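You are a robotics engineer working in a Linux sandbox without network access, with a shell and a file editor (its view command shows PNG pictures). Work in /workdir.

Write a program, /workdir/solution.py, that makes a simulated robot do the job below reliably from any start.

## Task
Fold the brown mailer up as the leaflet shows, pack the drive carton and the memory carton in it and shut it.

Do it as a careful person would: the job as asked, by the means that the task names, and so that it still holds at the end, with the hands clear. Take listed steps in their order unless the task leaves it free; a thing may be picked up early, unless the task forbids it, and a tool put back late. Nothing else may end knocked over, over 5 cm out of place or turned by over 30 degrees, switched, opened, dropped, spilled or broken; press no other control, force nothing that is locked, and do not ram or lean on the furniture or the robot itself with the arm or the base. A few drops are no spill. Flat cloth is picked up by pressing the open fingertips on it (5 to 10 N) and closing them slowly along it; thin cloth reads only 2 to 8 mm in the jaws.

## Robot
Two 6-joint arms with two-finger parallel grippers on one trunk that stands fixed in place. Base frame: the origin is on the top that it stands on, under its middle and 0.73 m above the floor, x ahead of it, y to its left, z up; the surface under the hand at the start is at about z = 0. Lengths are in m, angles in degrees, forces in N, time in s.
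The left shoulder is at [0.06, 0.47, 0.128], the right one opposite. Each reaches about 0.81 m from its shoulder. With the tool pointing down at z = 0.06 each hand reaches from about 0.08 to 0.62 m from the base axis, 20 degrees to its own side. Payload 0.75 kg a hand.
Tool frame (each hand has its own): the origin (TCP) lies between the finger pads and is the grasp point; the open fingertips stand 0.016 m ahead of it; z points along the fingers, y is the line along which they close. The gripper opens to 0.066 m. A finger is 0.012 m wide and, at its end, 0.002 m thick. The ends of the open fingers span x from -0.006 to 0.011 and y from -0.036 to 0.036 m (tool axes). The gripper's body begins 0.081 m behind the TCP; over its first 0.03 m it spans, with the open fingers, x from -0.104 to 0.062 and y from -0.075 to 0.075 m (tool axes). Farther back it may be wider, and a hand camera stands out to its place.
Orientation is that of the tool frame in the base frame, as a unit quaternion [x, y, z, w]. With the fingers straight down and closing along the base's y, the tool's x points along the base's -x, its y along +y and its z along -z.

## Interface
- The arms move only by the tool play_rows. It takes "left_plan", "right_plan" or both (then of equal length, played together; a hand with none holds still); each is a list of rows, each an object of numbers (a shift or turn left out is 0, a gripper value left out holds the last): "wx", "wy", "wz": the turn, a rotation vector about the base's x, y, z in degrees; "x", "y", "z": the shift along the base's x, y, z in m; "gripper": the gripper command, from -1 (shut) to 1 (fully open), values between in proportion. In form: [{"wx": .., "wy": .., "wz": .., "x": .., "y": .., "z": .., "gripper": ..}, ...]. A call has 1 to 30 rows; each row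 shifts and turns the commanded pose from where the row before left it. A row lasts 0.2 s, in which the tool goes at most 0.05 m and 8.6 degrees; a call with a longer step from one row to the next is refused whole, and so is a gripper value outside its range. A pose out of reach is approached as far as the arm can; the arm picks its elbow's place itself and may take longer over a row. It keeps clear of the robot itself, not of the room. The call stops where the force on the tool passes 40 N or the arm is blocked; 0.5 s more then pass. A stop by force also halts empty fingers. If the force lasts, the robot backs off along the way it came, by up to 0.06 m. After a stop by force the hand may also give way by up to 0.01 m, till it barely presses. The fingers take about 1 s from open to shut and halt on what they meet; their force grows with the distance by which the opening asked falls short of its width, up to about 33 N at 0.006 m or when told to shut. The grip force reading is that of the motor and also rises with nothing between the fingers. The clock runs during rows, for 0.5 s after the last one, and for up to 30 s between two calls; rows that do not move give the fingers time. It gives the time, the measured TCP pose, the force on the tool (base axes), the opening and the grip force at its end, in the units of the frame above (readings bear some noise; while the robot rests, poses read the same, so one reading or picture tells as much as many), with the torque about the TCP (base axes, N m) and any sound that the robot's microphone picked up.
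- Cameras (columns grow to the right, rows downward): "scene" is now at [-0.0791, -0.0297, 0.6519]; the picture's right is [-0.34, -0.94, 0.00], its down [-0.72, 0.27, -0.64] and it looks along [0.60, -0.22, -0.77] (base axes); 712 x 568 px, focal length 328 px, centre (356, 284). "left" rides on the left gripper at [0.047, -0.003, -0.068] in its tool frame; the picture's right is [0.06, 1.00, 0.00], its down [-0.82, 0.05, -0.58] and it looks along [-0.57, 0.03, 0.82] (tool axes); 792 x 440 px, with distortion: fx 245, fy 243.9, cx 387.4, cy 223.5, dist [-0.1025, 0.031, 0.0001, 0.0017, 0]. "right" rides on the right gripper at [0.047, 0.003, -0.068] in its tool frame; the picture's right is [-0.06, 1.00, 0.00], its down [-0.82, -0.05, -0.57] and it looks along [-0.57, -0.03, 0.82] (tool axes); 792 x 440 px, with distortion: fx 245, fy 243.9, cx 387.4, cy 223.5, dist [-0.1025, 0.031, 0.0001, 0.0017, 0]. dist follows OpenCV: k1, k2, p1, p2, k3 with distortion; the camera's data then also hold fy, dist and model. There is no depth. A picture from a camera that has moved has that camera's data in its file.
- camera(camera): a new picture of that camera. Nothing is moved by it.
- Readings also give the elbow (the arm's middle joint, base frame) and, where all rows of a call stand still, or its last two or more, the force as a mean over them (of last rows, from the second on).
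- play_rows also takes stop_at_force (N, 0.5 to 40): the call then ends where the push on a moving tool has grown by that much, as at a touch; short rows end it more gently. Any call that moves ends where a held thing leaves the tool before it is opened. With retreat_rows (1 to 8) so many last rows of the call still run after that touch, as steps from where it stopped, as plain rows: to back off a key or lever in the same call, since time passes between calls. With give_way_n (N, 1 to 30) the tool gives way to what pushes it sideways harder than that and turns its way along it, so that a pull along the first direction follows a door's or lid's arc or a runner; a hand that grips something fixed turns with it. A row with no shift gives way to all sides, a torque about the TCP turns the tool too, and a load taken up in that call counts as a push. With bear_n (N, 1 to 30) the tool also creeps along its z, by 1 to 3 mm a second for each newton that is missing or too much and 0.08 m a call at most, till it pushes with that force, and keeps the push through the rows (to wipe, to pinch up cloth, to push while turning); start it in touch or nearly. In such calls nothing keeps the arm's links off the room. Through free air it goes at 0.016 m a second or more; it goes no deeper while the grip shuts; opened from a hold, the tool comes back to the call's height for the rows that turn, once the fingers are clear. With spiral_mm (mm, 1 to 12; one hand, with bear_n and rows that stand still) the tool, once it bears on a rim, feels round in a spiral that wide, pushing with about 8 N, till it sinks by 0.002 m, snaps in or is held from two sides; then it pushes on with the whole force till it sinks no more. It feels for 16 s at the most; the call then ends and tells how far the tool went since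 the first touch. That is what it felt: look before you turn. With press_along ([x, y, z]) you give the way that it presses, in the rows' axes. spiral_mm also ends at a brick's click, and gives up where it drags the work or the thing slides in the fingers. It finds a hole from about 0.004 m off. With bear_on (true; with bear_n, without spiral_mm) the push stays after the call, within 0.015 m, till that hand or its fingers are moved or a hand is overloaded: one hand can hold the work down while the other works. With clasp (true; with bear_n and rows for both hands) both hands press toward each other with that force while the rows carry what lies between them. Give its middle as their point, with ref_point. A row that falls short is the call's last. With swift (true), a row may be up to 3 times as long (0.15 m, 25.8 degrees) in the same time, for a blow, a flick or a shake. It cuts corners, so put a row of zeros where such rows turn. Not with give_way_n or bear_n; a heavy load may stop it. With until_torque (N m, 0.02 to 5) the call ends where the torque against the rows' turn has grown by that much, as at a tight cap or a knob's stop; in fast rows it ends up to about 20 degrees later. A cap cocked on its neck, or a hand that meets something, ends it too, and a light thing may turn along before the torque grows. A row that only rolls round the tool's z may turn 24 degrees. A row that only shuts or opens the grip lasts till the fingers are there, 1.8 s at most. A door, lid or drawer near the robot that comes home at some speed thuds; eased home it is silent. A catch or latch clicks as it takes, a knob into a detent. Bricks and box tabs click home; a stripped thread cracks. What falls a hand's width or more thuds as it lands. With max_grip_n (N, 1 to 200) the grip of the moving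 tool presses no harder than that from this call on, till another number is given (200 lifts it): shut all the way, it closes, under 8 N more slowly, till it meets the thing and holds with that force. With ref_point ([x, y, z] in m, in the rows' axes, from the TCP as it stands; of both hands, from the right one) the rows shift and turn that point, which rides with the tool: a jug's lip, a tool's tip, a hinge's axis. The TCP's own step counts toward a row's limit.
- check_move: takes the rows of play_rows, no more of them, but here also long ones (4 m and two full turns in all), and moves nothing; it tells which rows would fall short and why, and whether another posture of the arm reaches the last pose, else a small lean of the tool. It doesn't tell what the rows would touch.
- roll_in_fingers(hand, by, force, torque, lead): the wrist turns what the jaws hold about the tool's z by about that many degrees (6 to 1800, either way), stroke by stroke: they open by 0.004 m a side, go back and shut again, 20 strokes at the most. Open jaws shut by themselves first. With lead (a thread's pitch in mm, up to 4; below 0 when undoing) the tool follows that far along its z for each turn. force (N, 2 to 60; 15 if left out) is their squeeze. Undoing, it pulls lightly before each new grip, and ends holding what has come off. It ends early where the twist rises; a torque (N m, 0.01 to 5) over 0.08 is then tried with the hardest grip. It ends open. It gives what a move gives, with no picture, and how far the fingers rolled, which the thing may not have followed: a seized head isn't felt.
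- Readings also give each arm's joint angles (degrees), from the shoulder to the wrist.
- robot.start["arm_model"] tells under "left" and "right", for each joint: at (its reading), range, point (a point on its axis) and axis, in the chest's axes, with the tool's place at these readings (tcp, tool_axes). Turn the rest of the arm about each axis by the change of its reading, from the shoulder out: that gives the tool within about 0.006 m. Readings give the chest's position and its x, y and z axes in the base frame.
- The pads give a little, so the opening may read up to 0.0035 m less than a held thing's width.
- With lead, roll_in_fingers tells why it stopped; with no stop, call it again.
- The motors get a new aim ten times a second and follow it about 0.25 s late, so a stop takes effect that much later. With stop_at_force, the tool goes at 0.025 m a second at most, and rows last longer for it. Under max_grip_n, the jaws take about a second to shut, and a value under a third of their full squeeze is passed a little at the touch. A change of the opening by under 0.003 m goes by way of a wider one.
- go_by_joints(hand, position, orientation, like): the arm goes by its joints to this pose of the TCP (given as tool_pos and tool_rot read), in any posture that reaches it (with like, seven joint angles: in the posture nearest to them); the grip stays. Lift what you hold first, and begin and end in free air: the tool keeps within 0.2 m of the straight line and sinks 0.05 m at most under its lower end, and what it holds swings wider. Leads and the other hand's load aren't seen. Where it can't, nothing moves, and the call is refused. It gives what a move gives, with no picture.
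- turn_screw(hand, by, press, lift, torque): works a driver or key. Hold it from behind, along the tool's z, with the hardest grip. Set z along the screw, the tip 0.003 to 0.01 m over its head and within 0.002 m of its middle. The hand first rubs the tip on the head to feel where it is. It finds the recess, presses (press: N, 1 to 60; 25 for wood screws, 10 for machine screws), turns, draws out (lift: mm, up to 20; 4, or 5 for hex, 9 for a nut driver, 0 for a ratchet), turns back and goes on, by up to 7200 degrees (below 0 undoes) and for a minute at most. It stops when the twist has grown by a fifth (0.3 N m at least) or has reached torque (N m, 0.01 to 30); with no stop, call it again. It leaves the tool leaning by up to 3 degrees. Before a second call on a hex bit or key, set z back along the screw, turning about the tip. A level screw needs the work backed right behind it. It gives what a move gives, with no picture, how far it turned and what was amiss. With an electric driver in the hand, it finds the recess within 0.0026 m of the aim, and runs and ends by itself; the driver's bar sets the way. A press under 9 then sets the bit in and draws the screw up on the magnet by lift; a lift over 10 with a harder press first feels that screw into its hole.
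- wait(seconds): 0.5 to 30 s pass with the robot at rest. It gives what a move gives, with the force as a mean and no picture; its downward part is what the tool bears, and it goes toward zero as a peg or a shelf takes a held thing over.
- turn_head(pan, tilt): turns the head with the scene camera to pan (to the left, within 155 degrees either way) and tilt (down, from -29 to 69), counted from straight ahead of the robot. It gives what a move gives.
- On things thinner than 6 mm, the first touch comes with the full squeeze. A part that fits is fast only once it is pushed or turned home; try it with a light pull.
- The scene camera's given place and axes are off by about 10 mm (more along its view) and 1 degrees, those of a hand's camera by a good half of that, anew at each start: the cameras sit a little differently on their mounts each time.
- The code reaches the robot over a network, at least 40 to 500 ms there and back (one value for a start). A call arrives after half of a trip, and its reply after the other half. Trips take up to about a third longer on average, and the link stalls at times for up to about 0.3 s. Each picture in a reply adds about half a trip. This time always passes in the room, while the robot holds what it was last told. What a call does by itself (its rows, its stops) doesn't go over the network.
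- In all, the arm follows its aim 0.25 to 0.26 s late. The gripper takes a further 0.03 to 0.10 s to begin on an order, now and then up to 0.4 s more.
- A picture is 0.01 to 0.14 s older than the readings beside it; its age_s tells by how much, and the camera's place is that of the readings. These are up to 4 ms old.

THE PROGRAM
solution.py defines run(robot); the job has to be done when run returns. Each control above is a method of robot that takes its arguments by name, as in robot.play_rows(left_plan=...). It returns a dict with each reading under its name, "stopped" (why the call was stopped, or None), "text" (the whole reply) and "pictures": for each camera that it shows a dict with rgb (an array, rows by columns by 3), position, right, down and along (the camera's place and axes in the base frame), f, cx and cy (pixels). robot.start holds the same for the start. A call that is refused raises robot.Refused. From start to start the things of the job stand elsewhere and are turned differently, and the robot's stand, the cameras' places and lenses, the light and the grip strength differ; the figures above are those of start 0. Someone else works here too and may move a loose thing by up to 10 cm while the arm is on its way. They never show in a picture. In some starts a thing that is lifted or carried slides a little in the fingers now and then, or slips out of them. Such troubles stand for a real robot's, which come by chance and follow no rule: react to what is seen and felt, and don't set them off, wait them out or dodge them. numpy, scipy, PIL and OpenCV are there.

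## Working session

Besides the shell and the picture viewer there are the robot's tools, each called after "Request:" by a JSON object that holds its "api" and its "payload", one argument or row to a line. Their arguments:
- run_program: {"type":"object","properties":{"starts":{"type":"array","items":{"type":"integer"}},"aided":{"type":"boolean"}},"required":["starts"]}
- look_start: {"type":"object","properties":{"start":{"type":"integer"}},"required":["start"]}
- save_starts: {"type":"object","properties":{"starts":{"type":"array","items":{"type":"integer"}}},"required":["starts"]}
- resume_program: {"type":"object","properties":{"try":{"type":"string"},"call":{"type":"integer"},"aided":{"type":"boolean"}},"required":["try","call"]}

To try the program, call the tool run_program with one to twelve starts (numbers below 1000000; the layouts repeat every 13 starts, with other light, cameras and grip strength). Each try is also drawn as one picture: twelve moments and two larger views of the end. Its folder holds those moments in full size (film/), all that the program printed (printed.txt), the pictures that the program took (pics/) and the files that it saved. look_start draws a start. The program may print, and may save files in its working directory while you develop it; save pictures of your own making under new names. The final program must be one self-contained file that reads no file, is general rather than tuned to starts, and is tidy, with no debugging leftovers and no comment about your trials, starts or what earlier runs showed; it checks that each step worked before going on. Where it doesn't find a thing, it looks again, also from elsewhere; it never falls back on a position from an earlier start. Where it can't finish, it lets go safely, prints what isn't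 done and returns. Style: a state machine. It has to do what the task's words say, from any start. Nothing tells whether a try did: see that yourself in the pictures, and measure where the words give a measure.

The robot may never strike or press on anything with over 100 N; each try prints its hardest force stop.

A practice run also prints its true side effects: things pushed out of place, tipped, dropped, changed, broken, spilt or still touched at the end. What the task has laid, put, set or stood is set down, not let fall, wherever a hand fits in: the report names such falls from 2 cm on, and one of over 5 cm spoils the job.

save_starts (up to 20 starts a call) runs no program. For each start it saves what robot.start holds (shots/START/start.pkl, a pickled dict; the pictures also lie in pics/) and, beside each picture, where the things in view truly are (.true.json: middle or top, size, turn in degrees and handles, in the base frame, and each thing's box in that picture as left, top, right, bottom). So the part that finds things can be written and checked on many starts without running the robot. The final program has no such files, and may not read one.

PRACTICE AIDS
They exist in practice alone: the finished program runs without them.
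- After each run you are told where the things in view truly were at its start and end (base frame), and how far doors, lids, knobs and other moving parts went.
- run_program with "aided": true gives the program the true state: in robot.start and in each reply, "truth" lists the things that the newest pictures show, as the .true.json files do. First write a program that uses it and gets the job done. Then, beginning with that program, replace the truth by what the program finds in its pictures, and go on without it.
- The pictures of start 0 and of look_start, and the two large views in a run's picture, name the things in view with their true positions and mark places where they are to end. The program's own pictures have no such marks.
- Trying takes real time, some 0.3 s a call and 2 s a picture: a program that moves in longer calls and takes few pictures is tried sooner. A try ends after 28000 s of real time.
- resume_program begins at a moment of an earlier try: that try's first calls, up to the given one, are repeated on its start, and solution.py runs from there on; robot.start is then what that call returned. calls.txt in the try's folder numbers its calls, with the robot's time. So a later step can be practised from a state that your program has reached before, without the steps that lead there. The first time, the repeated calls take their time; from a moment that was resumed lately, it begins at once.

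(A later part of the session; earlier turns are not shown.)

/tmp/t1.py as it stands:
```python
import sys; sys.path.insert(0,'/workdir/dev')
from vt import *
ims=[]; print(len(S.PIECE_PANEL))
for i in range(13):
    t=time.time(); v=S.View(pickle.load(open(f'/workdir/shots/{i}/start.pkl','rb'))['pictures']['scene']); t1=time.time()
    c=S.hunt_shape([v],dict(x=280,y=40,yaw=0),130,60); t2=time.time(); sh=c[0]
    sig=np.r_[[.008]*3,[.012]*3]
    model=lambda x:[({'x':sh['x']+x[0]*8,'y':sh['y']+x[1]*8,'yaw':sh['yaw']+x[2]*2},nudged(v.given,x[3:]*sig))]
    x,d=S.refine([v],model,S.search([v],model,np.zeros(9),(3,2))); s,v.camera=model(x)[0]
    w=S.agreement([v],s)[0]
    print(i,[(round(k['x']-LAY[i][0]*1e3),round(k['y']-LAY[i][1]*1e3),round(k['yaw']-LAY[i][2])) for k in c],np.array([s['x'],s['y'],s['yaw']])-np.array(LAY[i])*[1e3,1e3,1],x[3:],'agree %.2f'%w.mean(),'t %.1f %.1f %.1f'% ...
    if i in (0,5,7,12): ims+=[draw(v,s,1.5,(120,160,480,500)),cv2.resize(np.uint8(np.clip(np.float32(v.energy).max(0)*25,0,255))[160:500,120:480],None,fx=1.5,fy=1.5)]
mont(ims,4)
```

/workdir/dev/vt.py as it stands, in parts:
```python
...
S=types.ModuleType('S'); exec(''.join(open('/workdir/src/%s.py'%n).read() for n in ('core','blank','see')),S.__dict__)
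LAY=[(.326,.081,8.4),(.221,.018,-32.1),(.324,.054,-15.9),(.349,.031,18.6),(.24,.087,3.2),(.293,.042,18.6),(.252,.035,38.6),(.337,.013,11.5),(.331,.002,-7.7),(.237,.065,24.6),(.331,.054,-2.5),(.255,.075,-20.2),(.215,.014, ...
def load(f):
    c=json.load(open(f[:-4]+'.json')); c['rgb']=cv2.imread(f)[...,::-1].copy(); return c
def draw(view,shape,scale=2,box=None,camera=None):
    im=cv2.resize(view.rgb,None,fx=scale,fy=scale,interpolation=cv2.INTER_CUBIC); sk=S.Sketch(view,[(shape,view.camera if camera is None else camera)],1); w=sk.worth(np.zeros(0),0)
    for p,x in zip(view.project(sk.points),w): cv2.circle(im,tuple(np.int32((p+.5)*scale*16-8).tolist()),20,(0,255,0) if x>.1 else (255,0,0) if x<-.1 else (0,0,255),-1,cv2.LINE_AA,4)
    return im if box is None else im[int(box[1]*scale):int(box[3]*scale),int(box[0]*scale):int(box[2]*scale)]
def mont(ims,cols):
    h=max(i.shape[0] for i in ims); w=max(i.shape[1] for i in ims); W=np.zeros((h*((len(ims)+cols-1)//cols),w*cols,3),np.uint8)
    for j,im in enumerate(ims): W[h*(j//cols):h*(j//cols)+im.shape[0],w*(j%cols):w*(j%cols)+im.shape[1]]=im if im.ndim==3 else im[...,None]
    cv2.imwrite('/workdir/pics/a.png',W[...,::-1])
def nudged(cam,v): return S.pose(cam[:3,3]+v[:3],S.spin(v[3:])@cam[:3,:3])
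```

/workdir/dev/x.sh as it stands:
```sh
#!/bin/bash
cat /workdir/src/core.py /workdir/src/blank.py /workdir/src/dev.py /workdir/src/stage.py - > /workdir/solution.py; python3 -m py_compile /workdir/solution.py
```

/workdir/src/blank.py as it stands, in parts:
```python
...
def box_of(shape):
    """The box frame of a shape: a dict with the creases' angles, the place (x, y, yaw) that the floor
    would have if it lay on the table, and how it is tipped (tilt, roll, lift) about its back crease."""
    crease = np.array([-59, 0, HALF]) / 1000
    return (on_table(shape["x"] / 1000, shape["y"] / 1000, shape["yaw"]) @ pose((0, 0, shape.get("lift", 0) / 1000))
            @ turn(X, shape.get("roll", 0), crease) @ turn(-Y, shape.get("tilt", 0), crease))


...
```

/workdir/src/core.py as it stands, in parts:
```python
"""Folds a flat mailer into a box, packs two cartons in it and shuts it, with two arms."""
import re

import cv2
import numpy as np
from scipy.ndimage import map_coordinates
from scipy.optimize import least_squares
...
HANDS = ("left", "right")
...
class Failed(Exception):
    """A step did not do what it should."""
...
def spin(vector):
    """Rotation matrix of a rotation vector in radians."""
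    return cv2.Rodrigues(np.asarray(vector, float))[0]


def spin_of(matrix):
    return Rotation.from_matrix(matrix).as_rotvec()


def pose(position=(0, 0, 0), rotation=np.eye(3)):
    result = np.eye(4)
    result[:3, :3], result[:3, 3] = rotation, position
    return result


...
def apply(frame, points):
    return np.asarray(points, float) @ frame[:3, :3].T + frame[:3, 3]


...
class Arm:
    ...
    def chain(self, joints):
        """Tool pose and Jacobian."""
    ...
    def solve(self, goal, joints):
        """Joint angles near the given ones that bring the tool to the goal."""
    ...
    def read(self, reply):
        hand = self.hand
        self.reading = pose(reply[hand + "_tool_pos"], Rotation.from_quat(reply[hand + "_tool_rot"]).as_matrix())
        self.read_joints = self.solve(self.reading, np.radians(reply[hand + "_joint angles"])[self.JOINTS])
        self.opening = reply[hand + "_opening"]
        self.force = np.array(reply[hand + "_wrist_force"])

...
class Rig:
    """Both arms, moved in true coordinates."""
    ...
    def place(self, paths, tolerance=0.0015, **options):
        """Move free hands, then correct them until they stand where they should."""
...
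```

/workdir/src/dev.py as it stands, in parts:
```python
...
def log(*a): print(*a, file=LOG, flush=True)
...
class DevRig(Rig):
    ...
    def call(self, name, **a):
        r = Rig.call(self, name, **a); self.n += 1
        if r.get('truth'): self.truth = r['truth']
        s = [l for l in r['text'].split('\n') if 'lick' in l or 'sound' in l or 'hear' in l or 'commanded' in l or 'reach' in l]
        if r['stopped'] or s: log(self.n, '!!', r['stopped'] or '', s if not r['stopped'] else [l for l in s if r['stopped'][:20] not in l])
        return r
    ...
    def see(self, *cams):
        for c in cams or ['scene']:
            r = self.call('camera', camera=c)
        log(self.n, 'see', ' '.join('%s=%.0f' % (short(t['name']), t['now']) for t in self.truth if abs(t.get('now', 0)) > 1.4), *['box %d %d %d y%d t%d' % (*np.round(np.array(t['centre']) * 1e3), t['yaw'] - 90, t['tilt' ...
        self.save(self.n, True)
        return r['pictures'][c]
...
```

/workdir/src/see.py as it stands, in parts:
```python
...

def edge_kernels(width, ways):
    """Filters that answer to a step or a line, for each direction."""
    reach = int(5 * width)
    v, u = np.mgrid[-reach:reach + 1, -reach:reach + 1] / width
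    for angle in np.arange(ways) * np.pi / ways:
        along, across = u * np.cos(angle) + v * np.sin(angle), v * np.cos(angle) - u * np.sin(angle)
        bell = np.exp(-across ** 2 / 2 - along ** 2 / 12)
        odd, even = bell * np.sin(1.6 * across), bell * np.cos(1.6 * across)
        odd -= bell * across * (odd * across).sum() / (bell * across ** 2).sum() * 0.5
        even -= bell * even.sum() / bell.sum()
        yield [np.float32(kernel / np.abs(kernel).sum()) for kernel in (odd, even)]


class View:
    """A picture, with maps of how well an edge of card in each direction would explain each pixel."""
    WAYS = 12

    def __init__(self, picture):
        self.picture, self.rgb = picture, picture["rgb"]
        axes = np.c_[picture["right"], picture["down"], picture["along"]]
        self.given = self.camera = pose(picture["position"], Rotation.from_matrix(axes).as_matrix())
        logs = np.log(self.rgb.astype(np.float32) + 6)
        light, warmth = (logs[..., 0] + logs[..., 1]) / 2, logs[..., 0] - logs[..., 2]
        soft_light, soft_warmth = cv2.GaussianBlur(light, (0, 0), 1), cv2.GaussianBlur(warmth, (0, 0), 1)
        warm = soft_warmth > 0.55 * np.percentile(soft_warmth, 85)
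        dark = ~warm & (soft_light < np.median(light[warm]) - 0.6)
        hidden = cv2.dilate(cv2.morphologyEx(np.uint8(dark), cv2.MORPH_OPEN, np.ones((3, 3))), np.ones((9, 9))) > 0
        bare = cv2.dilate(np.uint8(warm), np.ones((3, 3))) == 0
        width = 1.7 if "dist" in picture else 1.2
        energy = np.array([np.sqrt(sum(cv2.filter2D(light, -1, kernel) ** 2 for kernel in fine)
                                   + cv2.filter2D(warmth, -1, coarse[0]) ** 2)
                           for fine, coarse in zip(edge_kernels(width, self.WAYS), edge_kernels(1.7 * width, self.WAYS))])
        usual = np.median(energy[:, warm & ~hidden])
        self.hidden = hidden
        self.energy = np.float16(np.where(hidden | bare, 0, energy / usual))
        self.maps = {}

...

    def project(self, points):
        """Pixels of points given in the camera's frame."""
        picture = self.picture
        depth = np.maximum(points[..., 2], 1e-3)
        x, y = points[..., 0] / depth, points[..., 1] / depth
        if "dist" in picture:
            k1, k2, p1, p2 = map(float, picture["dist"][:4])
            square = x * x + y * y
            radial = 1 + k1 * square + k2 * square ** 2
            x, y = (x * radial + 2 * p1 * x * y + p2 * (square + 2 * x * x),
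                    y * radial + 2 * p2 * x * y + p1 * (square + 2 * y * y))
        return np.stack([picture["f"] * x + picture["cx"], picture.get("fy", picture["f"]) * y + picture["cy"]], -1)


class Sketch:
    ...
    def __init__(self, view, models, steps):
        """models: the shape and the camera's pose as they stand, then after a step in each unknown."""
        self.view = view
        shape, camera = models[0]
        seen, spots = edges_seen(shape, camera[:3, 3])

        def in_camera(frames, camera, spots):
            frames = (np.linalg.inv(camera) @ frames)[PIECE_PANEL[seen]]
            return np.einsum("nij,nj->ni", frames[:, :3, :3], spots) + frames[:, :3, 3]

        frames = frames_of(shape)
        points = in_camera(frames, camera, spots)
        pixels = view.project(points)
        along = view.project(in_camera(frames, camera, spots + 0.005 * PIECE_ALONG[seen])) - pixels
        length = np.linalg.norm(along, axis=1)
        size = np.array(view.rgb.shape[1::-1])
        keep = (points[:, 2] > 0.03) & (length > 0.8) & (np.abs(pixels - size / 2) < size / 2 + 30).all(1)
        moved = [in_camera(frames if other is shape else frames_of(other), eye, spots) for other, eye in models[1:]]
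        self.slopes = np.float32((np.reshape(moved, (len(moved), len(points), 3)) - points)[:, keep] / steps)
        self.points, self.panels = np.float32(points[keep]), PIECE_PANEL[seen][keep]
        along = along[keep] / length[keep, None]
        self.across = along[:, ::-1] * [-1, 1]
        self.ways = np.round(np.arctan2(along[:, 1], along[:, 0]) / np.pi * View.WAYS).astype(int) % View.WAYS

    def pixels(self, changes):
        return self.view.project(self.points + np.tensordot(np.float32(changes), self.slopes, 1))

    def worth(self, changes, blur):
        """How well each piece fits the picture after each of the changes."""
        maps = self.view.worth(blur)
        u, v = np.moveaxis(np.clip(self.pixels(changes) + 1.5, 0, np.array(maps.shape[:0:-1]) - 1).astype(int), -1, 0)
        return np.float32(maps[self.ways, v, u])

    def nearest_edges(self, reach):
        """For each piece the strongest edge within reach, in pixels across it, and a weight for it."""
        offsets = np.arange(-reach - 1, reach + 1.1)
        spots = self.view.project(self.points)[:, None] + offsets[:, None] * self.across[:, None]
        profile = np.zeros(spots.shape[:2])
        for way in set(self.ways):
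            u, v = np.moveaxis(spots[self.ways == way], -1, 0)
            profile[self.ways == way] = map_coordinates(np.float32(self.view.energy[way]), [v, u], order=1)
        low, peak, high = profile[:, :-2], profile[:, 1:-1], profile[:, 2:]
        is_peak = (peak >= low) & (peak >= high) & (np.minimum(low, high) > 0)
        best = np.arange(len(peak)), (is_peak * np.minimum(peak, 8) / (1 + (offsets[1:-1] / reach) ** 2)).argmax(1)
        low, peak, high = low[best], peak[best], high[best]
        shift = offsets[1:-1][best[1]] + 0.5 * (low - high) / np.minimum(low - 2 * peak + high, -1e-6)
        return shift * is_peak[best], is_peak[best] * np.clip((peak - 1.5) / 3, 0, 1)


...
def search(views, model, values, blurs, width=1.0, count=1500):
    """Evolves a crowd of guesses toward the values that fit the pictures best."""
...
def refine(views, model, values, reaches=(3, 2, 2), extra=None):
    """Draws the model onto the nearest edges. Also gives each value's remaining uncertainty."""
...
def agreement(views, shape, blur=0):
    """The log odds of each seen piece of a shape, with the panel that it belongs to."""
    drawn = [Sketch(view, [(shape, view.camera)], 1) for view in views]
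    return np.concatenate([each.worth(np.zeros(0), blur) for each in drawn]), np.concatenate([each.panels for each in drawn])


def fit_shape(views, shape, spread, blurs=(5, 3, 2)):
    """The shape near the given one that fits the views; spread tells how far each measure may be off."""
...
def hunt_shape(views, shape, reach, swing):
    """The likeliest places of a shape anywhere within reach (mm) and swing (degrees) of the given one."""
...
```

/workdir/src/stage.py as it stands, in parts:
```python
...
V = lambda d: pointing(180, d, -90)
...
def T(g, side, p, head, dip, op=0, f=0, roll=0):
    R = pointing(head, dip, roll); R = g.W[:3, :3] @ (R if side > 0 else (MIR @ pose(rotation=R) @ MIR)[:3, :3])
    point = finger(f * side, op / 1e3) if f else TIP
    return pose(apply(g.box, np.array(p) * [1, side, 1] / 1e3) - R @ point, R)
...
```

View /workdir/pics/a.png

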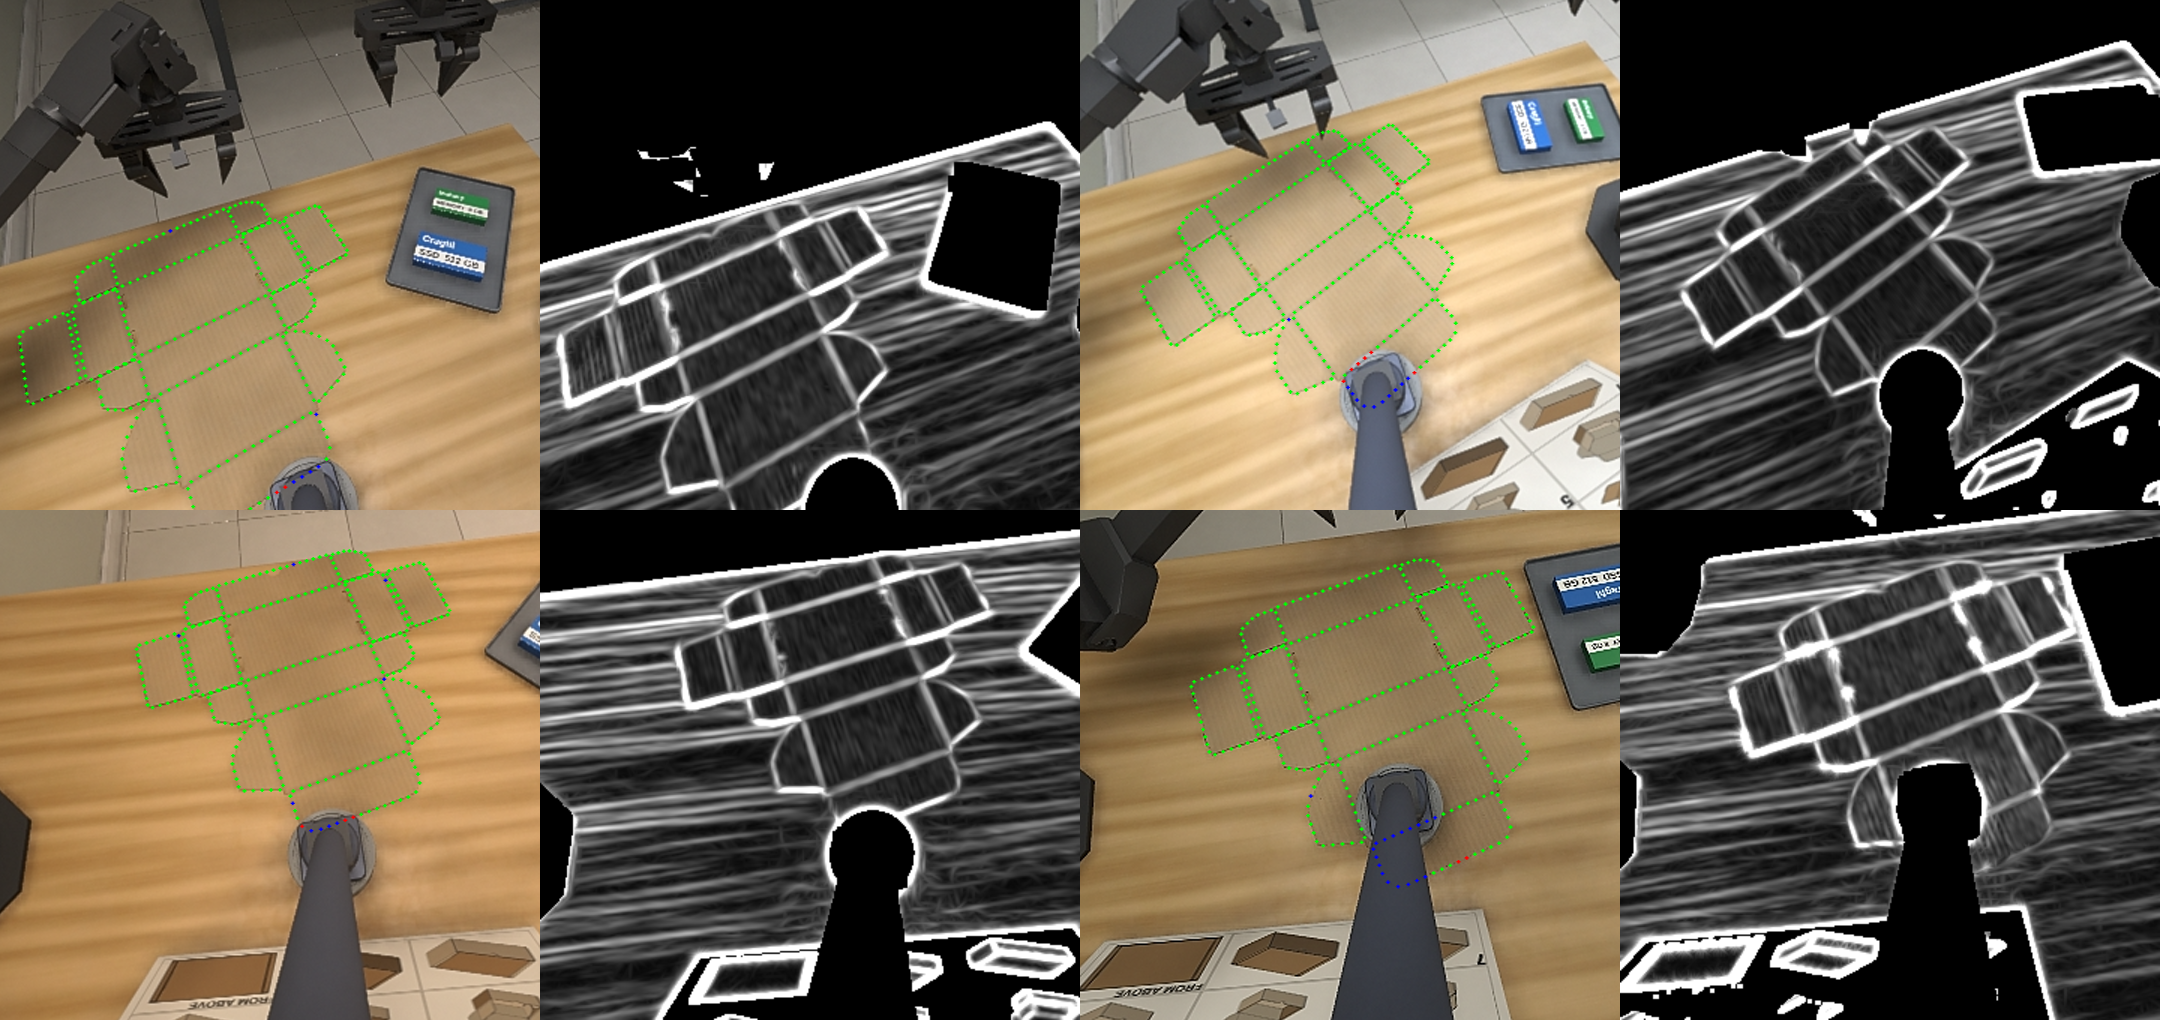

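```bash
cd /workdir; python3 - <<'E'
s=open('src/see.py').read()
a=s.index("def edge_kernels"); b=s.index("class View:")
s=s[:a]+'''WAYS = 12      # so many directions of edges are told apart


@lru_cache(maxsize=None)
def edge_filters(size, width):
    """Spectra of filters, one for each direction: the real part answers to a line, the other to a step."""
    v, u = np.meshgrid(*(np.fft.fftfreq(count, width / count) for count in size), indexing="ij")
    filters = []
    for angle in np.arange(WAYS) * np.pi / WAYS:
        along, across = u * np.cos(angle) + v * np.sin(angle), v * np.cos(angle) - u * np.sin(angle)
        bell = np.exp(-np.minimum(across ** 2 / 2 + along ** 2 / 12, 50))
        step, line = bell * np.sin(1.6 * across), bell * np.cos(1.6 * across)
        step -= 0.5 * bell * across * (step * across).sum() / (bell * across ** 2).sum()
        line -= bell * line.sum() / bell.sum()
        filters.append(fft2(np.complex64(line / np.abs(line).sum() + 1j * step / np.abs(step).sum())))
    return filters


'''+s[b:]
s=s.replace('''    WAYS = 12

''','''
''').replace("View.WAYS","WAYS")
a=s.index("        energy = np.array([np.sqrt"); b=s.index("    def project")
s=s[:a]+'''        size = tuple(next_fast_len(count) for count in light.shape)
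        light, warmth = fft2(light, size), fft2(warmth, size)
        energy = np.array([np.sqrt(np.abs(ifft2(light * fine)) ** 2 + ifft2(warmth * coarse).imag ** 2)
                           for fine, coarse in zip(edge_filters(size, width), edge_filters(size, 1.7 * width))])
        energy = energy[:, :warm.shape[0], :warm.shape[1]]
        self.hidden = np.pad(hidden[5:-5, 5:-5], 5, constant_values=True)
        usual = np.median(energy[:, ::3, ::3][:, (warm & ~self.hidden)[::3, ::3]])
        self.energy = np.uint8(np.minimum(energy * (8 / usual * ~(self.hidden | bare)).astype(np.float32), 255))
        self.maps = {}

    def worth(self, blur):
        """Log odds of an edge within so many pixels, in 64ths and from -2 on."""
        if blur not in self.maps:
            odds = np.uint8(128 + 64 * np.log(np.clip(np.arange(256) / (16 + 0.8 * blur), 0.6, 4)))
            layers = [cv2.LUT(cv2.dilate(layer, np.ones((blur // 2 * 2 + 1,) * 2)), odds) for layer in self.energy]
            self.maps[blur] = np.array([cv2.GaussianBlur(np.where(self.hidden, np.uint8(128), layer), (0, 0), 0.5 + 0.6 * blur)
                                        for layer in layers])
        return self.maps[blur]

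'''+s[b:]
s=s.replace('''np.clip(self.pixels(changes) + 1.5, 0, np.array(maps.shape[:0:-1]) - 1).astype(int), -1, 0)
        return np.float32(maps[self.ways, v, u])''','''np.clip(self.pixels(changes) + 0.5, 0, np.float32(maps.shape[:0:-1]) - 1).astype(int), -1, 0)
        return maps[self.ways, v, u] / np.float32(64) - 2''')
s=s.replace("map_coordinates(np.float32(self.view.energy[way]), [v, u], order=1)","map_coordinates(self.view.energy[way], [v, u], float, order=1) / 8")
open('src/see.py','w').write(s)
s=open('src/core.py').read()
s=s.replace("import re\n","import re\nfrom functools import lru_cache\n").replace("from scipy.ndimage","from scipy.fft import fft2, ifft2, next_fast_len\nfrom scipy.ndimage")
open('src/core.py','w').write(s)
E
python3 /tmp/t1.py | cut -c1-140 | tail -4
cat >> dev/vt.py <<'E'
NAMES={'front wall':'front','back wall':'back','lid':'lid','tuck flap':'flap'}
for w,sd in (('left',-1),('right',1)):
    for a,b in (('inner wall','inner'),('wall top','top'),('outer wall','outer'),('front ear','front ear'),('back ear','back ear'),('lid wing','wing')): NAMES[w+' '+a]=(b,sd)
def shape_of(truth,last={}):
    d={t['name']:t for t in truth}; s=dict(last)
    for n,t in d.items():
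        if n[13:] in NAMES: s[NAMES[n[13:]]]=t['now']
    if 'brown mailer' in d:
        m=d['brown mailer']; yaw=m['yaw']-90; ax=[t['axis'] for n,t in d.items() if n[13:] in ('front wall','back wall','lid','tuck flap')]
        s['roll']=0
        if ax:
            a=np.array(ax[0])*np.sign(ax[0][1]); yaw=np.degrees(np.arctan2(-a[0],a[1])); s['roll']=np.degrees(np.arcsin(a[2]))
        s.update(x=0,y=0,lift=0,yaw=yaw,tilt=m['tilt']); o=(np.array(m['centre'])-S.apply(S.box_of(s),(0,0,.0015)))*1e3; s.update(x=o[0],y=o[1],lift=o[2])
    return s
def scene8():
    v=S.View(load('/workdir/runs/005_start8/pics/003_scene.png')); sig=np.r_[[.01]*3,[.02]*3]; sh=dict(x=331,y=2,yaw=-7.7)
    model=lambda x:[(sh,nudged(v.given,x*sig))]
    x,d=S.refine([v],model,S.search([v],model,np.zeros(6),(8,5,3,2))); return model(x)[0][1]
E
cat > /tmp/t2.py <<'E'
import sys; sys.path.insert(0,'/workdir/dev')
from vt import *
cam=scene8(); rng=np.random.default_rng(0); ims=[]
for run,idx in ((49,(0,1,7)),(51,(2,4,6,7)),(54,(0,)),(57,(0,)),(59,(-5,-4,-1)),(60,(0,4,-1)),(65,(0,-1)),(67,(0,)),(72,(0,)),(74,(-1,))):
    d=glob.glob('/workdir/runs/%03d_*'%run)[0]; cks=sorted([f for f in glob.glob(d+'/ck_*.pkl') if f.split('ck_')[1][:-4].isdigit()],key=lambda f:int(f.split('ck_')[1][:-4]))
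    pics=sorted(glob.glob(d+'/pics/*scene.png')); pics=pics[len(pics)-len(cks):]; last={}
    shapes=[]
    for ck in cks: last=shape_of(pickle.load(open(ck,'rb'))['truth'],last); shapes.append(last)
    for i in idx:
        v=S.View(load(pics[i])); v.camera=cam; T=shapes[i]
        sp=dict(x=8,y=8,yaw=3,front=5,back=6,lid=4)
        if run<66: sp.update(tilt=3,lift=2,roll=1.5)
        for k in S.CREASES:
            if k not in sp and T.get(k,0)>5: sp[k]=5
        P={**T,**{k:T.get(k,0)+rng.normal()*s for k,s in sp.items()}}; t=time.time()
        F,D=S.fit_shape([v],P,sp); e=np.linalg.inv(S.box_of(T))@S.box_of(F)
        print(run,i,'pos',S.apply(e,(0,0,.03))*1e3-[0,0,30],'rot',np.degrees(S.spin_of(e[:3,:3])),'F B L',np.array([F[k]-T.get(k,0) for k in ('front','back','lid')]),'agree %.2f / %.2f'%(S.agreement([v],F)[0].mean(),S.agreement([v],T)[0].mean()),'t %.1f'%(time.time()-t))
        ims.append(draw(v,F,1.5,(190,150,470,400)))
mont(ims,5)
E
python3 /tmp/t2.py
```

```text
9 [(18, 6, -1), (18, 6, -4), (18, 13, 2)] [10.5  3.3 -1. ] [ 0.9  0.3 -1.9 -0.6  0.6  0.1] agree 1.10 t 0.2 1.2 0.3
10 [(-6, 3, 0), (-6, 10, 2), (-6, 3, -4)] [-7.5  4.2 -0.2] [ 0.2 -0.2 -1.9  0.5 -0.7 -0.2] agree 1.18 t 0.4 1.1 0.3
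11 [(14, -4, -1), (14, -4, -4), (21, 3, 2)] [12.6 -4.5 -1.2] [ 0.2  0.1  0.5 -0.3  0.7  0.1] agree 1.12 t 0.3 1.0 0.2
12 [(-2, 8, -1), (-2, 15, 2), (-2, 8, -4)] [-1.3  6.  -0.4] [-0.1  0.2  0.2 -0.9  0.1 -0. ] agree 1.11 t 0.4 1.1 0.2
49 0 pos [-2.1  0.1  0.6] rot [-0.2 -0.1  0.2] F B L [-0.8 -0.4  2. ] agree 0.96 / 0.93 t 0.4
49 1 pos [-0.7  0.3 -0.9] rot [-0.2  0.2  0.1] F B L [-0.1  0.5 -0.6] agree 1.15 / 1.15 t 0.4
49 7 pos [-0.   0.5 -1.3] rot [ 0.2  0.7 -0.2] F B L [-1.  -0.  -0.2] agree 1.13 / 1.10 t 0.4
51 2 pos [-0.3 -0.7 -0.6] rot [0.1 0.7 0.1] F B L [ 0.1 11.4 -2.6] agree 1.06 / 1.08 t 0.4
51 4 pos [-2.3 -0.7  2.7] rot [0.2 0.5 0.3] F B L [ 1.  -0.7  1. ] agree 1.09 / 1.08 t 0.4
51 6 pos [-0.6 -0.8 -0.6] rot [-0.2 -0.4 -0.3] F B L [-0.3 -0.1  1.6] agree 1.11 / 1.10 t 0.4
51 7 pos [ 0.1 -0.5 -0.5] rot [-0.1  3.5  0.1] F B L [ 1.9 -2.8  1.1] agree 1.13 / 1.10 t 0.4
54 0 pos [-0.2 -0.4  0.6] rot [ 0.4  1.8 -0.3] F B L [ 0.5 -0.2  0.5] agree 0.91 / 0.91 t 0.4
57 0 pos [ 1.  -0.3  8.5] rot [-4.2  1.2 -1.1] F B L [ 2.  -0.7  0. ] agree 0.51 / 0.24 t 0.4
59 -5 pos [ 0.5  0.3 -4. ] rot [0.3 5.6 0.2] F B L [-6.4 -3.6 -0.7] agree 0.98 / 0.95 t 0.4
59 -4 pos [-2.5  0.3 -1. ] rot [ 0.3  1.2 -0.4] F B L [ 0.2 -2.5  2.6] agree 0.87 / 0.85 t 0.4
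59 -1 pos [1.6 1.2 2.1] rot [-0.1  0.5  0.5] F B L [-0.7 -1.9  3. ] agree 0.89 / 0.87 t 0.4
60 0 pos [-2.8 -1.3 12.8] rot [5.7 0.8 1.2] F B L [-1.6 -0.1  1. ] agree 0.91 / 0.21 t 0.4
60 4 pos [-2.6 -0.3  5.3] rot [2.5 1.1 1. ] F B L [-1.9  0.3 -0.2] agree 0.79 / 0.52 t 0.4
60 -1 pos [-1.   1.3  0.9] rot [ 0.5  1.  -0.8] F B L [ 0.2 -0.6  1. ] agree 0.48 / 0.51 t 0.4
65 0 pos [ 1.8 -2.6 -1.4] rot [-0.9  1.5 -0.4] F B L [-0.8 -0.5  1.2] agree 0.99 / 0.82 t 0.4
65 -1 pos [ 1.7 -2.2 -3.2] rot [-0.6  0.9  0.3] F B L [-0.9 -1.7  1.5] agree 1.25 / 1.26 t 0.4
67 0 pos [ 12.2 -11.7   0. ] rot [ 0.   0.  -4.3] F B L [-19.5  -5.9 -11.9] agree 0.39 / 0.29 t 0.4
72 0 pos [ 8.8 -2.1 -0.2] rot [-0.   0.  -1.3] F B L [-12.1  22.5   8.2] agree 0.60 / 0.33 t 0.4
74 -1 pos [-0.2  0.6  0. ] rot [ 0.   0.  -0.2] F B L [ 1.1 -1.4 -2.9] agree 1.21 / 1.20 t 0.4
```

View /workdir/pics/a.png

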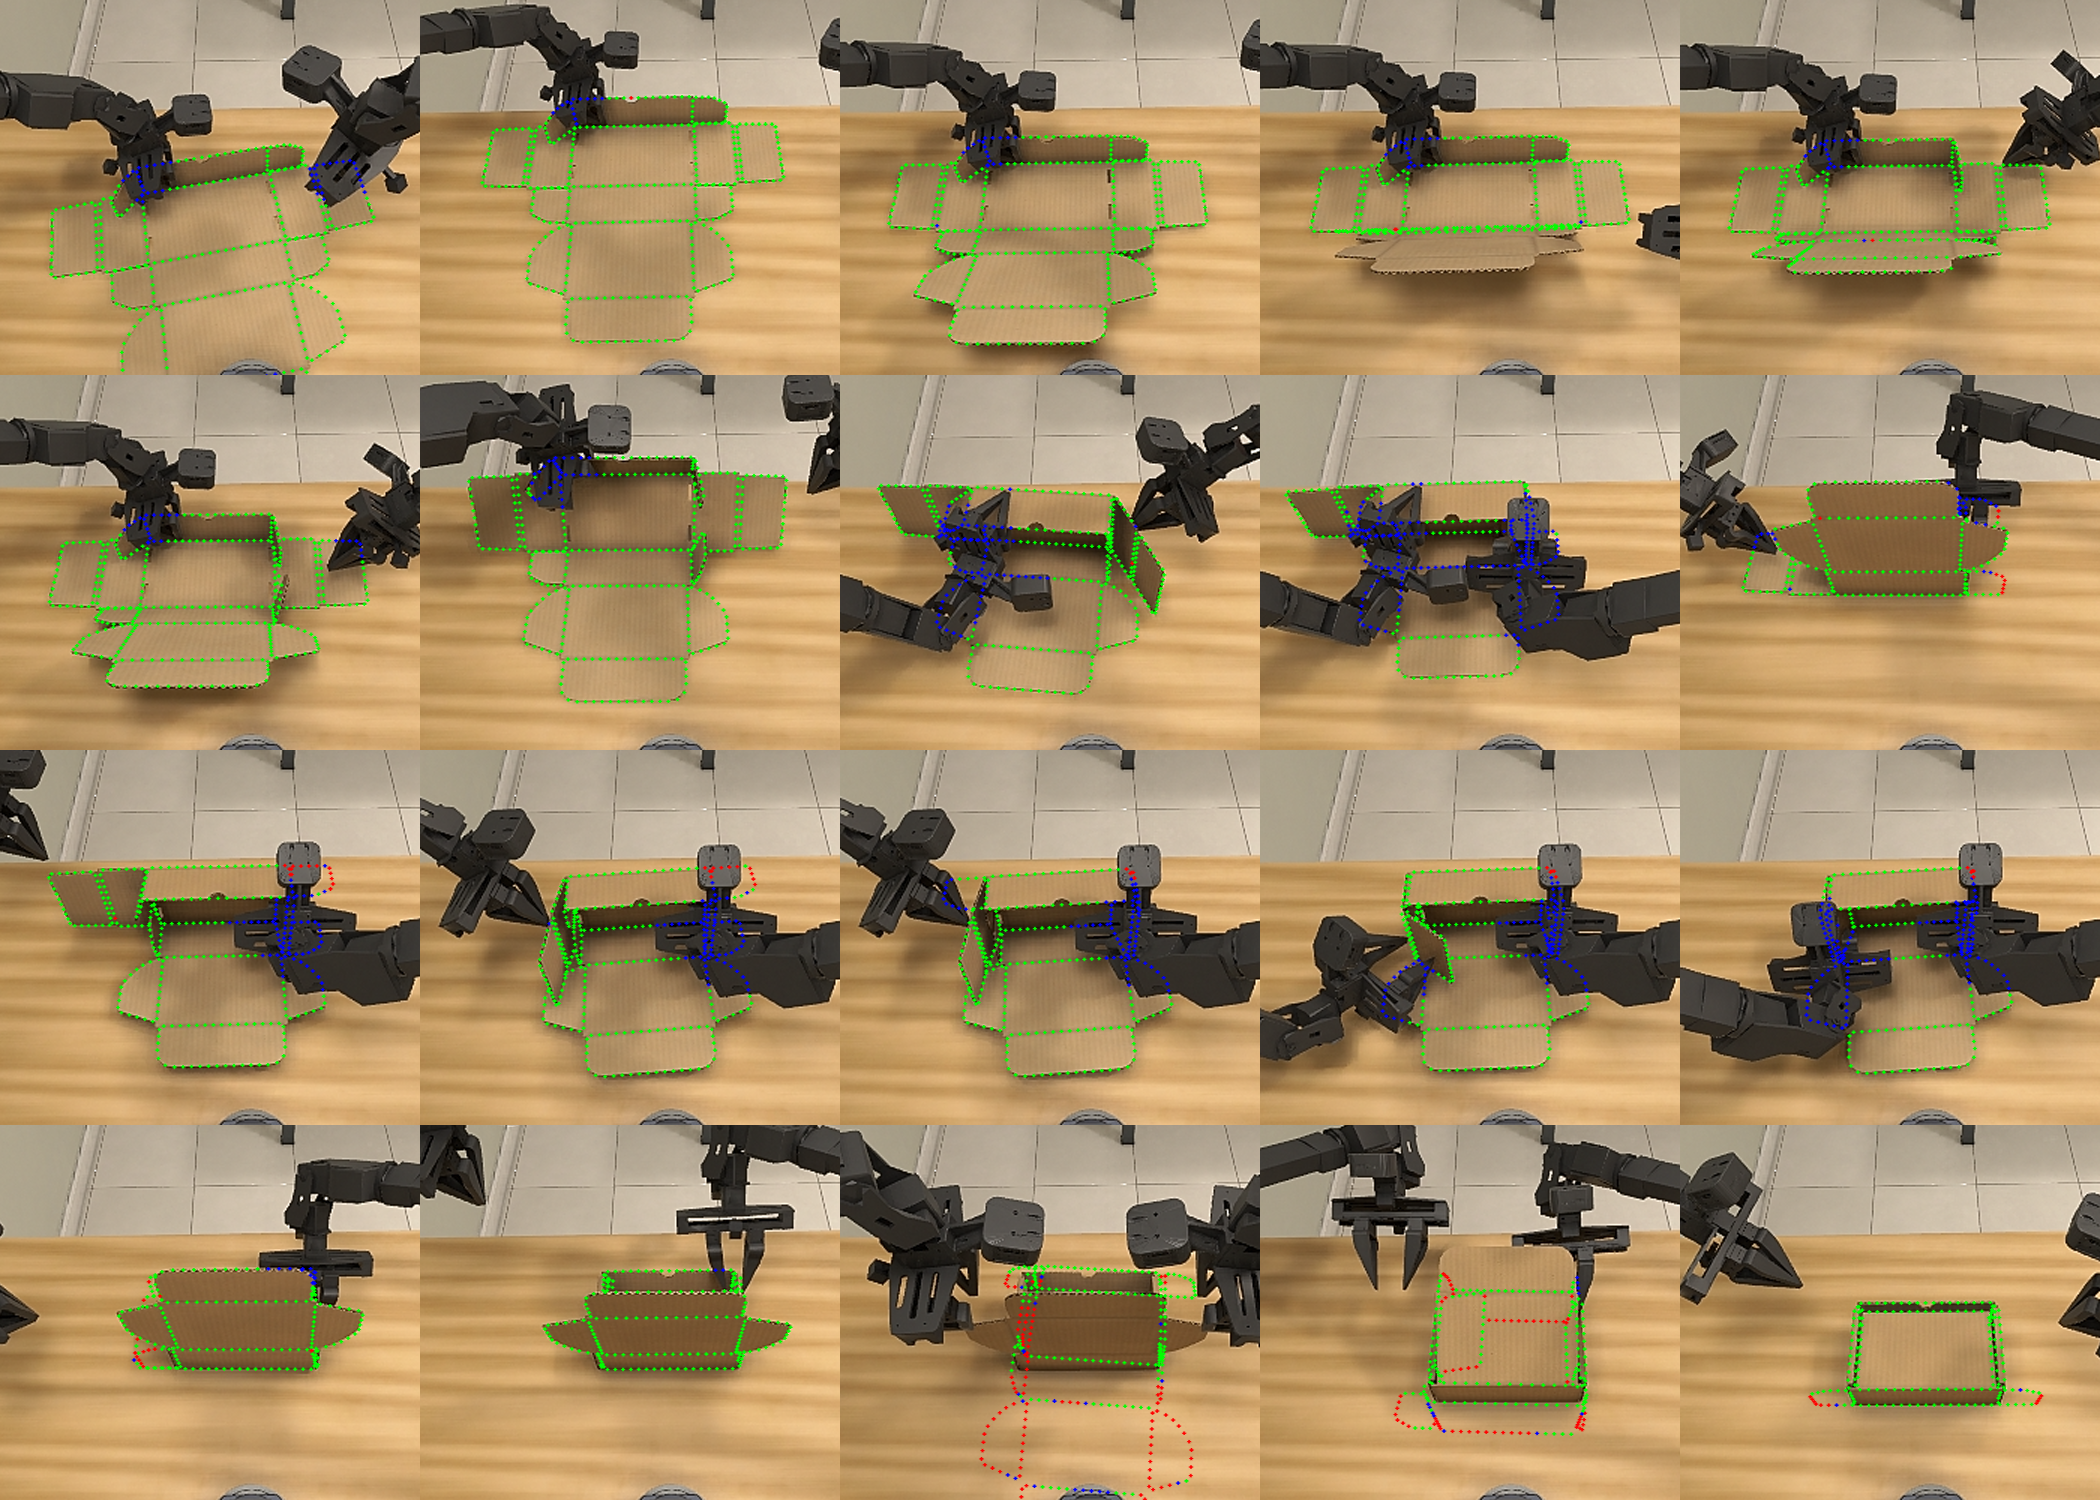

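```bash
cd /workdir; cat >> src/see.py <<'E'


def nudge(values, shift, degrees):
    """A small move, from six values that count so many mm and degrees."""
    return pose(values[:3] * shift / 1000, spin(np.radians(values[3:6] * degrees)))


def fingertip_corners(views):
    """Pixels of the two corners of each open fingertip."""
    light = np.median([view.rgb.max(2) for view in views], 0).astype(np.float32)
    light = cv2.resize(light, None, fx=4, fy=4)[400:1040, 800:2340]
    dark = np.uint8(light < np.mean(np.percentile(light, [10, 70])))
    fingers = sorted(cv2.findContours(dark, cv2.RETR_EXTERNAL, cv2.CHAIN_APPROX_NONE)[0], key=cv2.contourArea)[-2:]
    if len(fingers) < 2:
        raise Failed("the fingertips do not show in the hand's pictures")
    corners = []
    for finger, inward in zip(sorted(fingers, key=lambda finger: finger[:, 0, 0].mean()), (1, -1)):
        finger = finger[:, 0] + [800, 400]
        corners += [finger[np.argmax(finger @ [0.45 * inward, -1])], finger[np.argmax(finger @ [inward, 0.1])]]
    return (np.array(corners) + 0.5) / 4 - 0.5


class Eyes:
    """The three cameras, and what is known of their errors."""
    FINGERTIPS = np.array([(x, y, 0.016) for y in (-0.033, 0.033) for x in (0.008, -0.002)])

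    def __init__(self, rig):
        self.rig = rig
        self.mounts = {hand: np.linalg.inv(arm.reading) @ camera_of(rig.robot.start["pictures"][hand])
                       for hand, arm in rig.arms.items()}
        self.errors = {name: np.eye(4) for name in ("scene", *HANDS)}

    def view(self, name):
        view = View(self.rig.call("camera", camera=name)["pictures"][name])
        view.name = name
        if name in HANDS:
            arm = self.rig.arms[name]
            view.joints = arm.solve(view.given @ np.linalg.inv(self.mounts[name]), arm.read_joints)
        view.camera = self.camera(view, {hand: arm.offset for hand, arm in self.rig.arms.items()}, self.errors)
        return view

    def camera(self, view, offsets, errors):
        if view.name not in HANDS:
            return view.given @ errors[view.name]
        tool = self.rig.arms[view.name].chain(view.joints + offsets[view.name])[0]
        return tool @ self.mounts[view.name] @ errors[view.name]

    def calibrate(self, views, blank):
        """Finds the errors of joints and cameras from views of the flat blank, and gives its place."""
        def unpack(values):
            shape = {name: blank[name] + value * size for name, value, size in zip(("x", "y", "yaw"), values, (12, 12, 2))}
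            offsets = {hand: np.radians(1.5 * part) for hand, part in zip(HANDS, values[3:15].reshape(2, 6))}
            errors = {name: nudge(part, size, size / 9) for name, part, size in zip(self.errors, values[15:].reshape(3, 6), (9, 5, 5))}
            return shape, offsets, errors

        def model(values):
            shape, offsets, errors = unpack(values)
            return [(shape, self.camera(view, offsets, errors)) for view in views]

        def fingertip_misses(values):
            errors = unpack(values)[2]
            return np.ravel([view.project(apply(np.linalg.inv(self.mounts[hand] @ errors[hand]), self.FINGERTIPS)) - pixels
                             for hand, (view, pixels) in fingertips.items()])

        def misses(values):
            apart = [np.linalg.inv(found) @ np.linalg.inv(box_of(shape)) @ camera for found, (shape, camera) in zip(alone, model(values))]
            return np.r_[np.ravel([np.r_[each[:3, 3] / 0.002, spin_of(each[:3, :3]) / 0.007] for each in apart]),
                         fingertip_misses(values), values / 2]

        by_hand = {hand: [view for view in views if view.name == hand] for hand in HANDS}
        fingertips = {hand: (own[0], fingertip_corners(own)) for hand, own in by_hand.items()}
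        alone = [np.linalg.inv(box_of(blank)) @ self.register(view, blank) for view in views]
        values = least_squares(misses, np.zeros(33), loss="cauchy", f_scale=2, ftol=1e-3).x
        values, _ = refine(views, model, values, (5, 3, 2, 2), fingertip_misses)
        shape, offsets, self.errors = unpack(values)
        for hand, arm in self.rig.arms.items():
            arm.offset = offsets[hand]
            arm.aim = arm.joints
        for view in views:
            view.camera = self.camera(view, offsets, self.errors)
        return shape

    @staticmethod
    def register(view, shape):
        """Where the camera must be for one view to show the shape."""
        blurs, degrees = ((20, 12, 7, 4), 2.5) if view.name in HANDS else ((5, 3), 0.7)

        def model(values):
            return [(shape, view.camera @ nudge(values, 9, degrees))]

        values, _ = refine([view], model, search([view], model, np.zeros(6), blurs))
        view.maps.clear()
        return model(values)[0][1]
E
python3 - <<'E'
s=open('/workdir/src/see.py').read()
s=s.replace('''        axes = np.c_[picture["right"], picture["down"], picture["along"]]
        self.given = self.camera = pose(picture["position"], Rotation.from_matrix(axes).as_matrix())
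''','''        self.given = self.camera = camera_of(picture)
''').replace('''class View:''','''def camera_of(picture):
    axes = np.c_[picture["right"], picture["down"], picture["along"]]
    return pose(picture["position"], Rotation.from_matrix(axes).as_matrix())


class View:''')
open('/workdir/src/see.py','w').write(s)
E
sed -i "s/s\['roll'\]=np.degrees(np.arcsin(a\[2\]))/s['roll']=np.degrees(np.arcsin(a[2]))/" dev/vt.py
cat > /tmp/t3.py <<'E'
import sys; sys.path.insert(0,'/workdir/dev')
from vt import *
for st in (8,10):
    d=f'/workdir/runs/011_start{st}'; fs=[f for f in sorted(glob.glob(d+'/pics/*.png')) if '/000_' not in f]
    class R:
        start=pickle.load(open(f'/workdir/shots/{st}/start.pkl','rb'))
        def camera(s,camera): return dict(pictures={camera:load(s.next)})
    def views(eyes,files):
        out=[]
        for f in files: r.next=f; out.append(eyes.view(f.split('_')[-1][:-4]))
        return out
    by={h:[f for f in fs if f.endswith(h+'.png')][:36] for h in ('scene','left','right')}
    for k in (0,3):
        r=R(); rig=S.Rig(r); eyes=S.Eyes(rig)
        for h in S.HANDS: rig.arms[h].read_joints=np.radians([50,10,90,0,80,50])*([1,1,1,1,1,1])
        t=time.time(); V=views(eyes,by['scene']+by['left'][k::6]+by['right'][k::6]); b=S.hunt_shape(V[:1],dict(x=280,y=40,yaw=0),130,60)[0]
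        b=eyes.calibrate(V,b); print(st,k,np.array([b['x'],b['y'],b['yaw']])-np.array(LAY[st])*[1e3,1e3,1],*[np.degrees(a.offset) for a in rig.arms.values()],'t %.0f'%(time.time()-t)); print('  agree',np.array([S.agreement([v],b)[0].mean() for v in V]).round(2).tolist())
        for h in S.HANDS:
            E=[]
            for v in views(eyes,by[h][k+1::3]):
                model=lambda x:[(b,v.camera@S.nudge(x,4,1))]; x,_=S.refine([v],model,np.zeros(6),(5,3,2)); T=lambda c:S.apply(c@np.linalg.inv(eyes.mounts[h]@eyes.errors[h]),S.TIP)
                E.append((T(model(x)[0][1])-T(v.camera))*1e3)
            print('  ',h,'tip err mean',np.mean(E,0),'rms',np.sqrt(np.mean(np.square(E),0)),'max',np.abs(E).max(0),'mount',eyes.errors[h][:3,3]*1e3,np.degrees(S.spin_of(eyes.errors[h][:3,:3])))
mont([draw(v,b,.65) for v in V[1:]],4)
E
python3 /tmp/t3.py
```

```text
8 0 [-5.9  2.3  0.4] [-0.   0.5 -0.3 -0.9  2.5 -0.1] [ 0.5 -0.   0.  -0.5  0.7 -2.2] t 26
  agree [1.1799999475479126, 0.6899999976158142, 0.8299999833106995, 0.8500000238418579, 0.75, 0.5400000214576721, 0.75, 0.949999988079071, 0.9399999976158142, 0.6800000071525574, 0.6499999761581421, 0.8100000023841858, 0.6499999761581421]
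   left tip err mean [-0.7  0.   0. ] rms [0.9 0.6 0.6] max [1.9 0.9 1.2] mount [ 1.2 -3.1  3.5] [ 0.1  0.1 -0.3]
   right tip err mean [0.5 0.7 0.4] rms [1.  1.1 0.8] max [1.7 2.4 1.3] mount [-4.2 -0.2 -0.2] [-0.6 -0.3 -0.1]
8 3 [-6.3  2.9  0.4] [-0.   0.4 -0.  -0.8  2.4 -0.2] [ 0.6  0.1 -0.2 -0.5  0.9 -2.2] t 20
  agree [1.1799999475479126, 0.8199999928474426, 0.7400000095367432, 0.800000011920929, 0.8199999928474426, 0.9300000071525574, 0.800000011920929, 0.8100000023841858, 0.8999999761581421, 0.7400000095367432, 0.8299999833106995, 0.9700000286102295, 0.7599999904632568]
   left tip err mean [-0.7  0.1  0.4] rms [1.  0.6 0.6] max [1.9 0.9 1.3] mount [ 1.2 -3.2  3.3] [-0.   0.1 -0.2]
   right tip err mean [0.4 0.3 0.1] rms [1.1 0.8 0.7] max [1.8 2.2 1.3] mount [-3.9 -0.2 -0.2] [-0.6 -0.4  0. ]
10 0 [ 3.1 -1.6 -0.3] [ 0.4 -0.4  0.4 -0.  -1.7 -2.9] [-1.3 -0.3 -0.1  2.3  1.1 -7. ] t 23
  agree [1.2200000286102295, 0.6499999761581421, 0.800000011920929, 0.8799999952316284, 0.7400000095367432, 0.5899999737739563, 0.7900000214576721, 1.0499999523162842, 1.090000033378601, 0.8299999833106995, 0.7900000214576721, 1.0, 0.7400000095367432]
   left tip err mean [ 0.2 -0.3 -0.1] rms [0.5 0.9 0.6] max [1.1 2.3 1.1] mount [ 1.5 -2.   1.5] [ 0.3  0.7 -0.4]
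   right tip err mean [ 0.5 -0.1 -0.1] rms [0.6 0.7 0.6] max [1.2 1.2 1.2] mount [-1.1 -6.5 -6.5] [0.2 0.2 0.4]
10 3 [ 1.8 -0.9 -0.4] [ 0.4 -0.6  0.6  0.  -1.7 -2.8] [-1.2 -0.3 -0.1  2.4  1.  -6.8] t 21
  agree [1.2200000286102295, 0.800000011920929, 0.7900000214576721, 0.7599999904632568, 0.7799999713897705, 0.9399999976158142, 0.8399999737739563, 0.9800000190734863, 1.0299999713897705, 0.8899999856948853, 0.9700000286102295, 0.9100000262260437, 0.7300000190734863]
   left tip err mean [-0.2 -0.3  0.2] rms [0.5 0.9 0.6] max [1.1 1.9 1.2] mount [ 1.7 -2.   1.9] [ 0.4  0.6 -0.3]
   right tip err mean [ 0.2  0.1 -0.2] rms [0.5 0.6 0.6] max [0.9 1.  1.2] mount [-1.1 -6.4 -6.3] [0.2 0.1 0.4]
```

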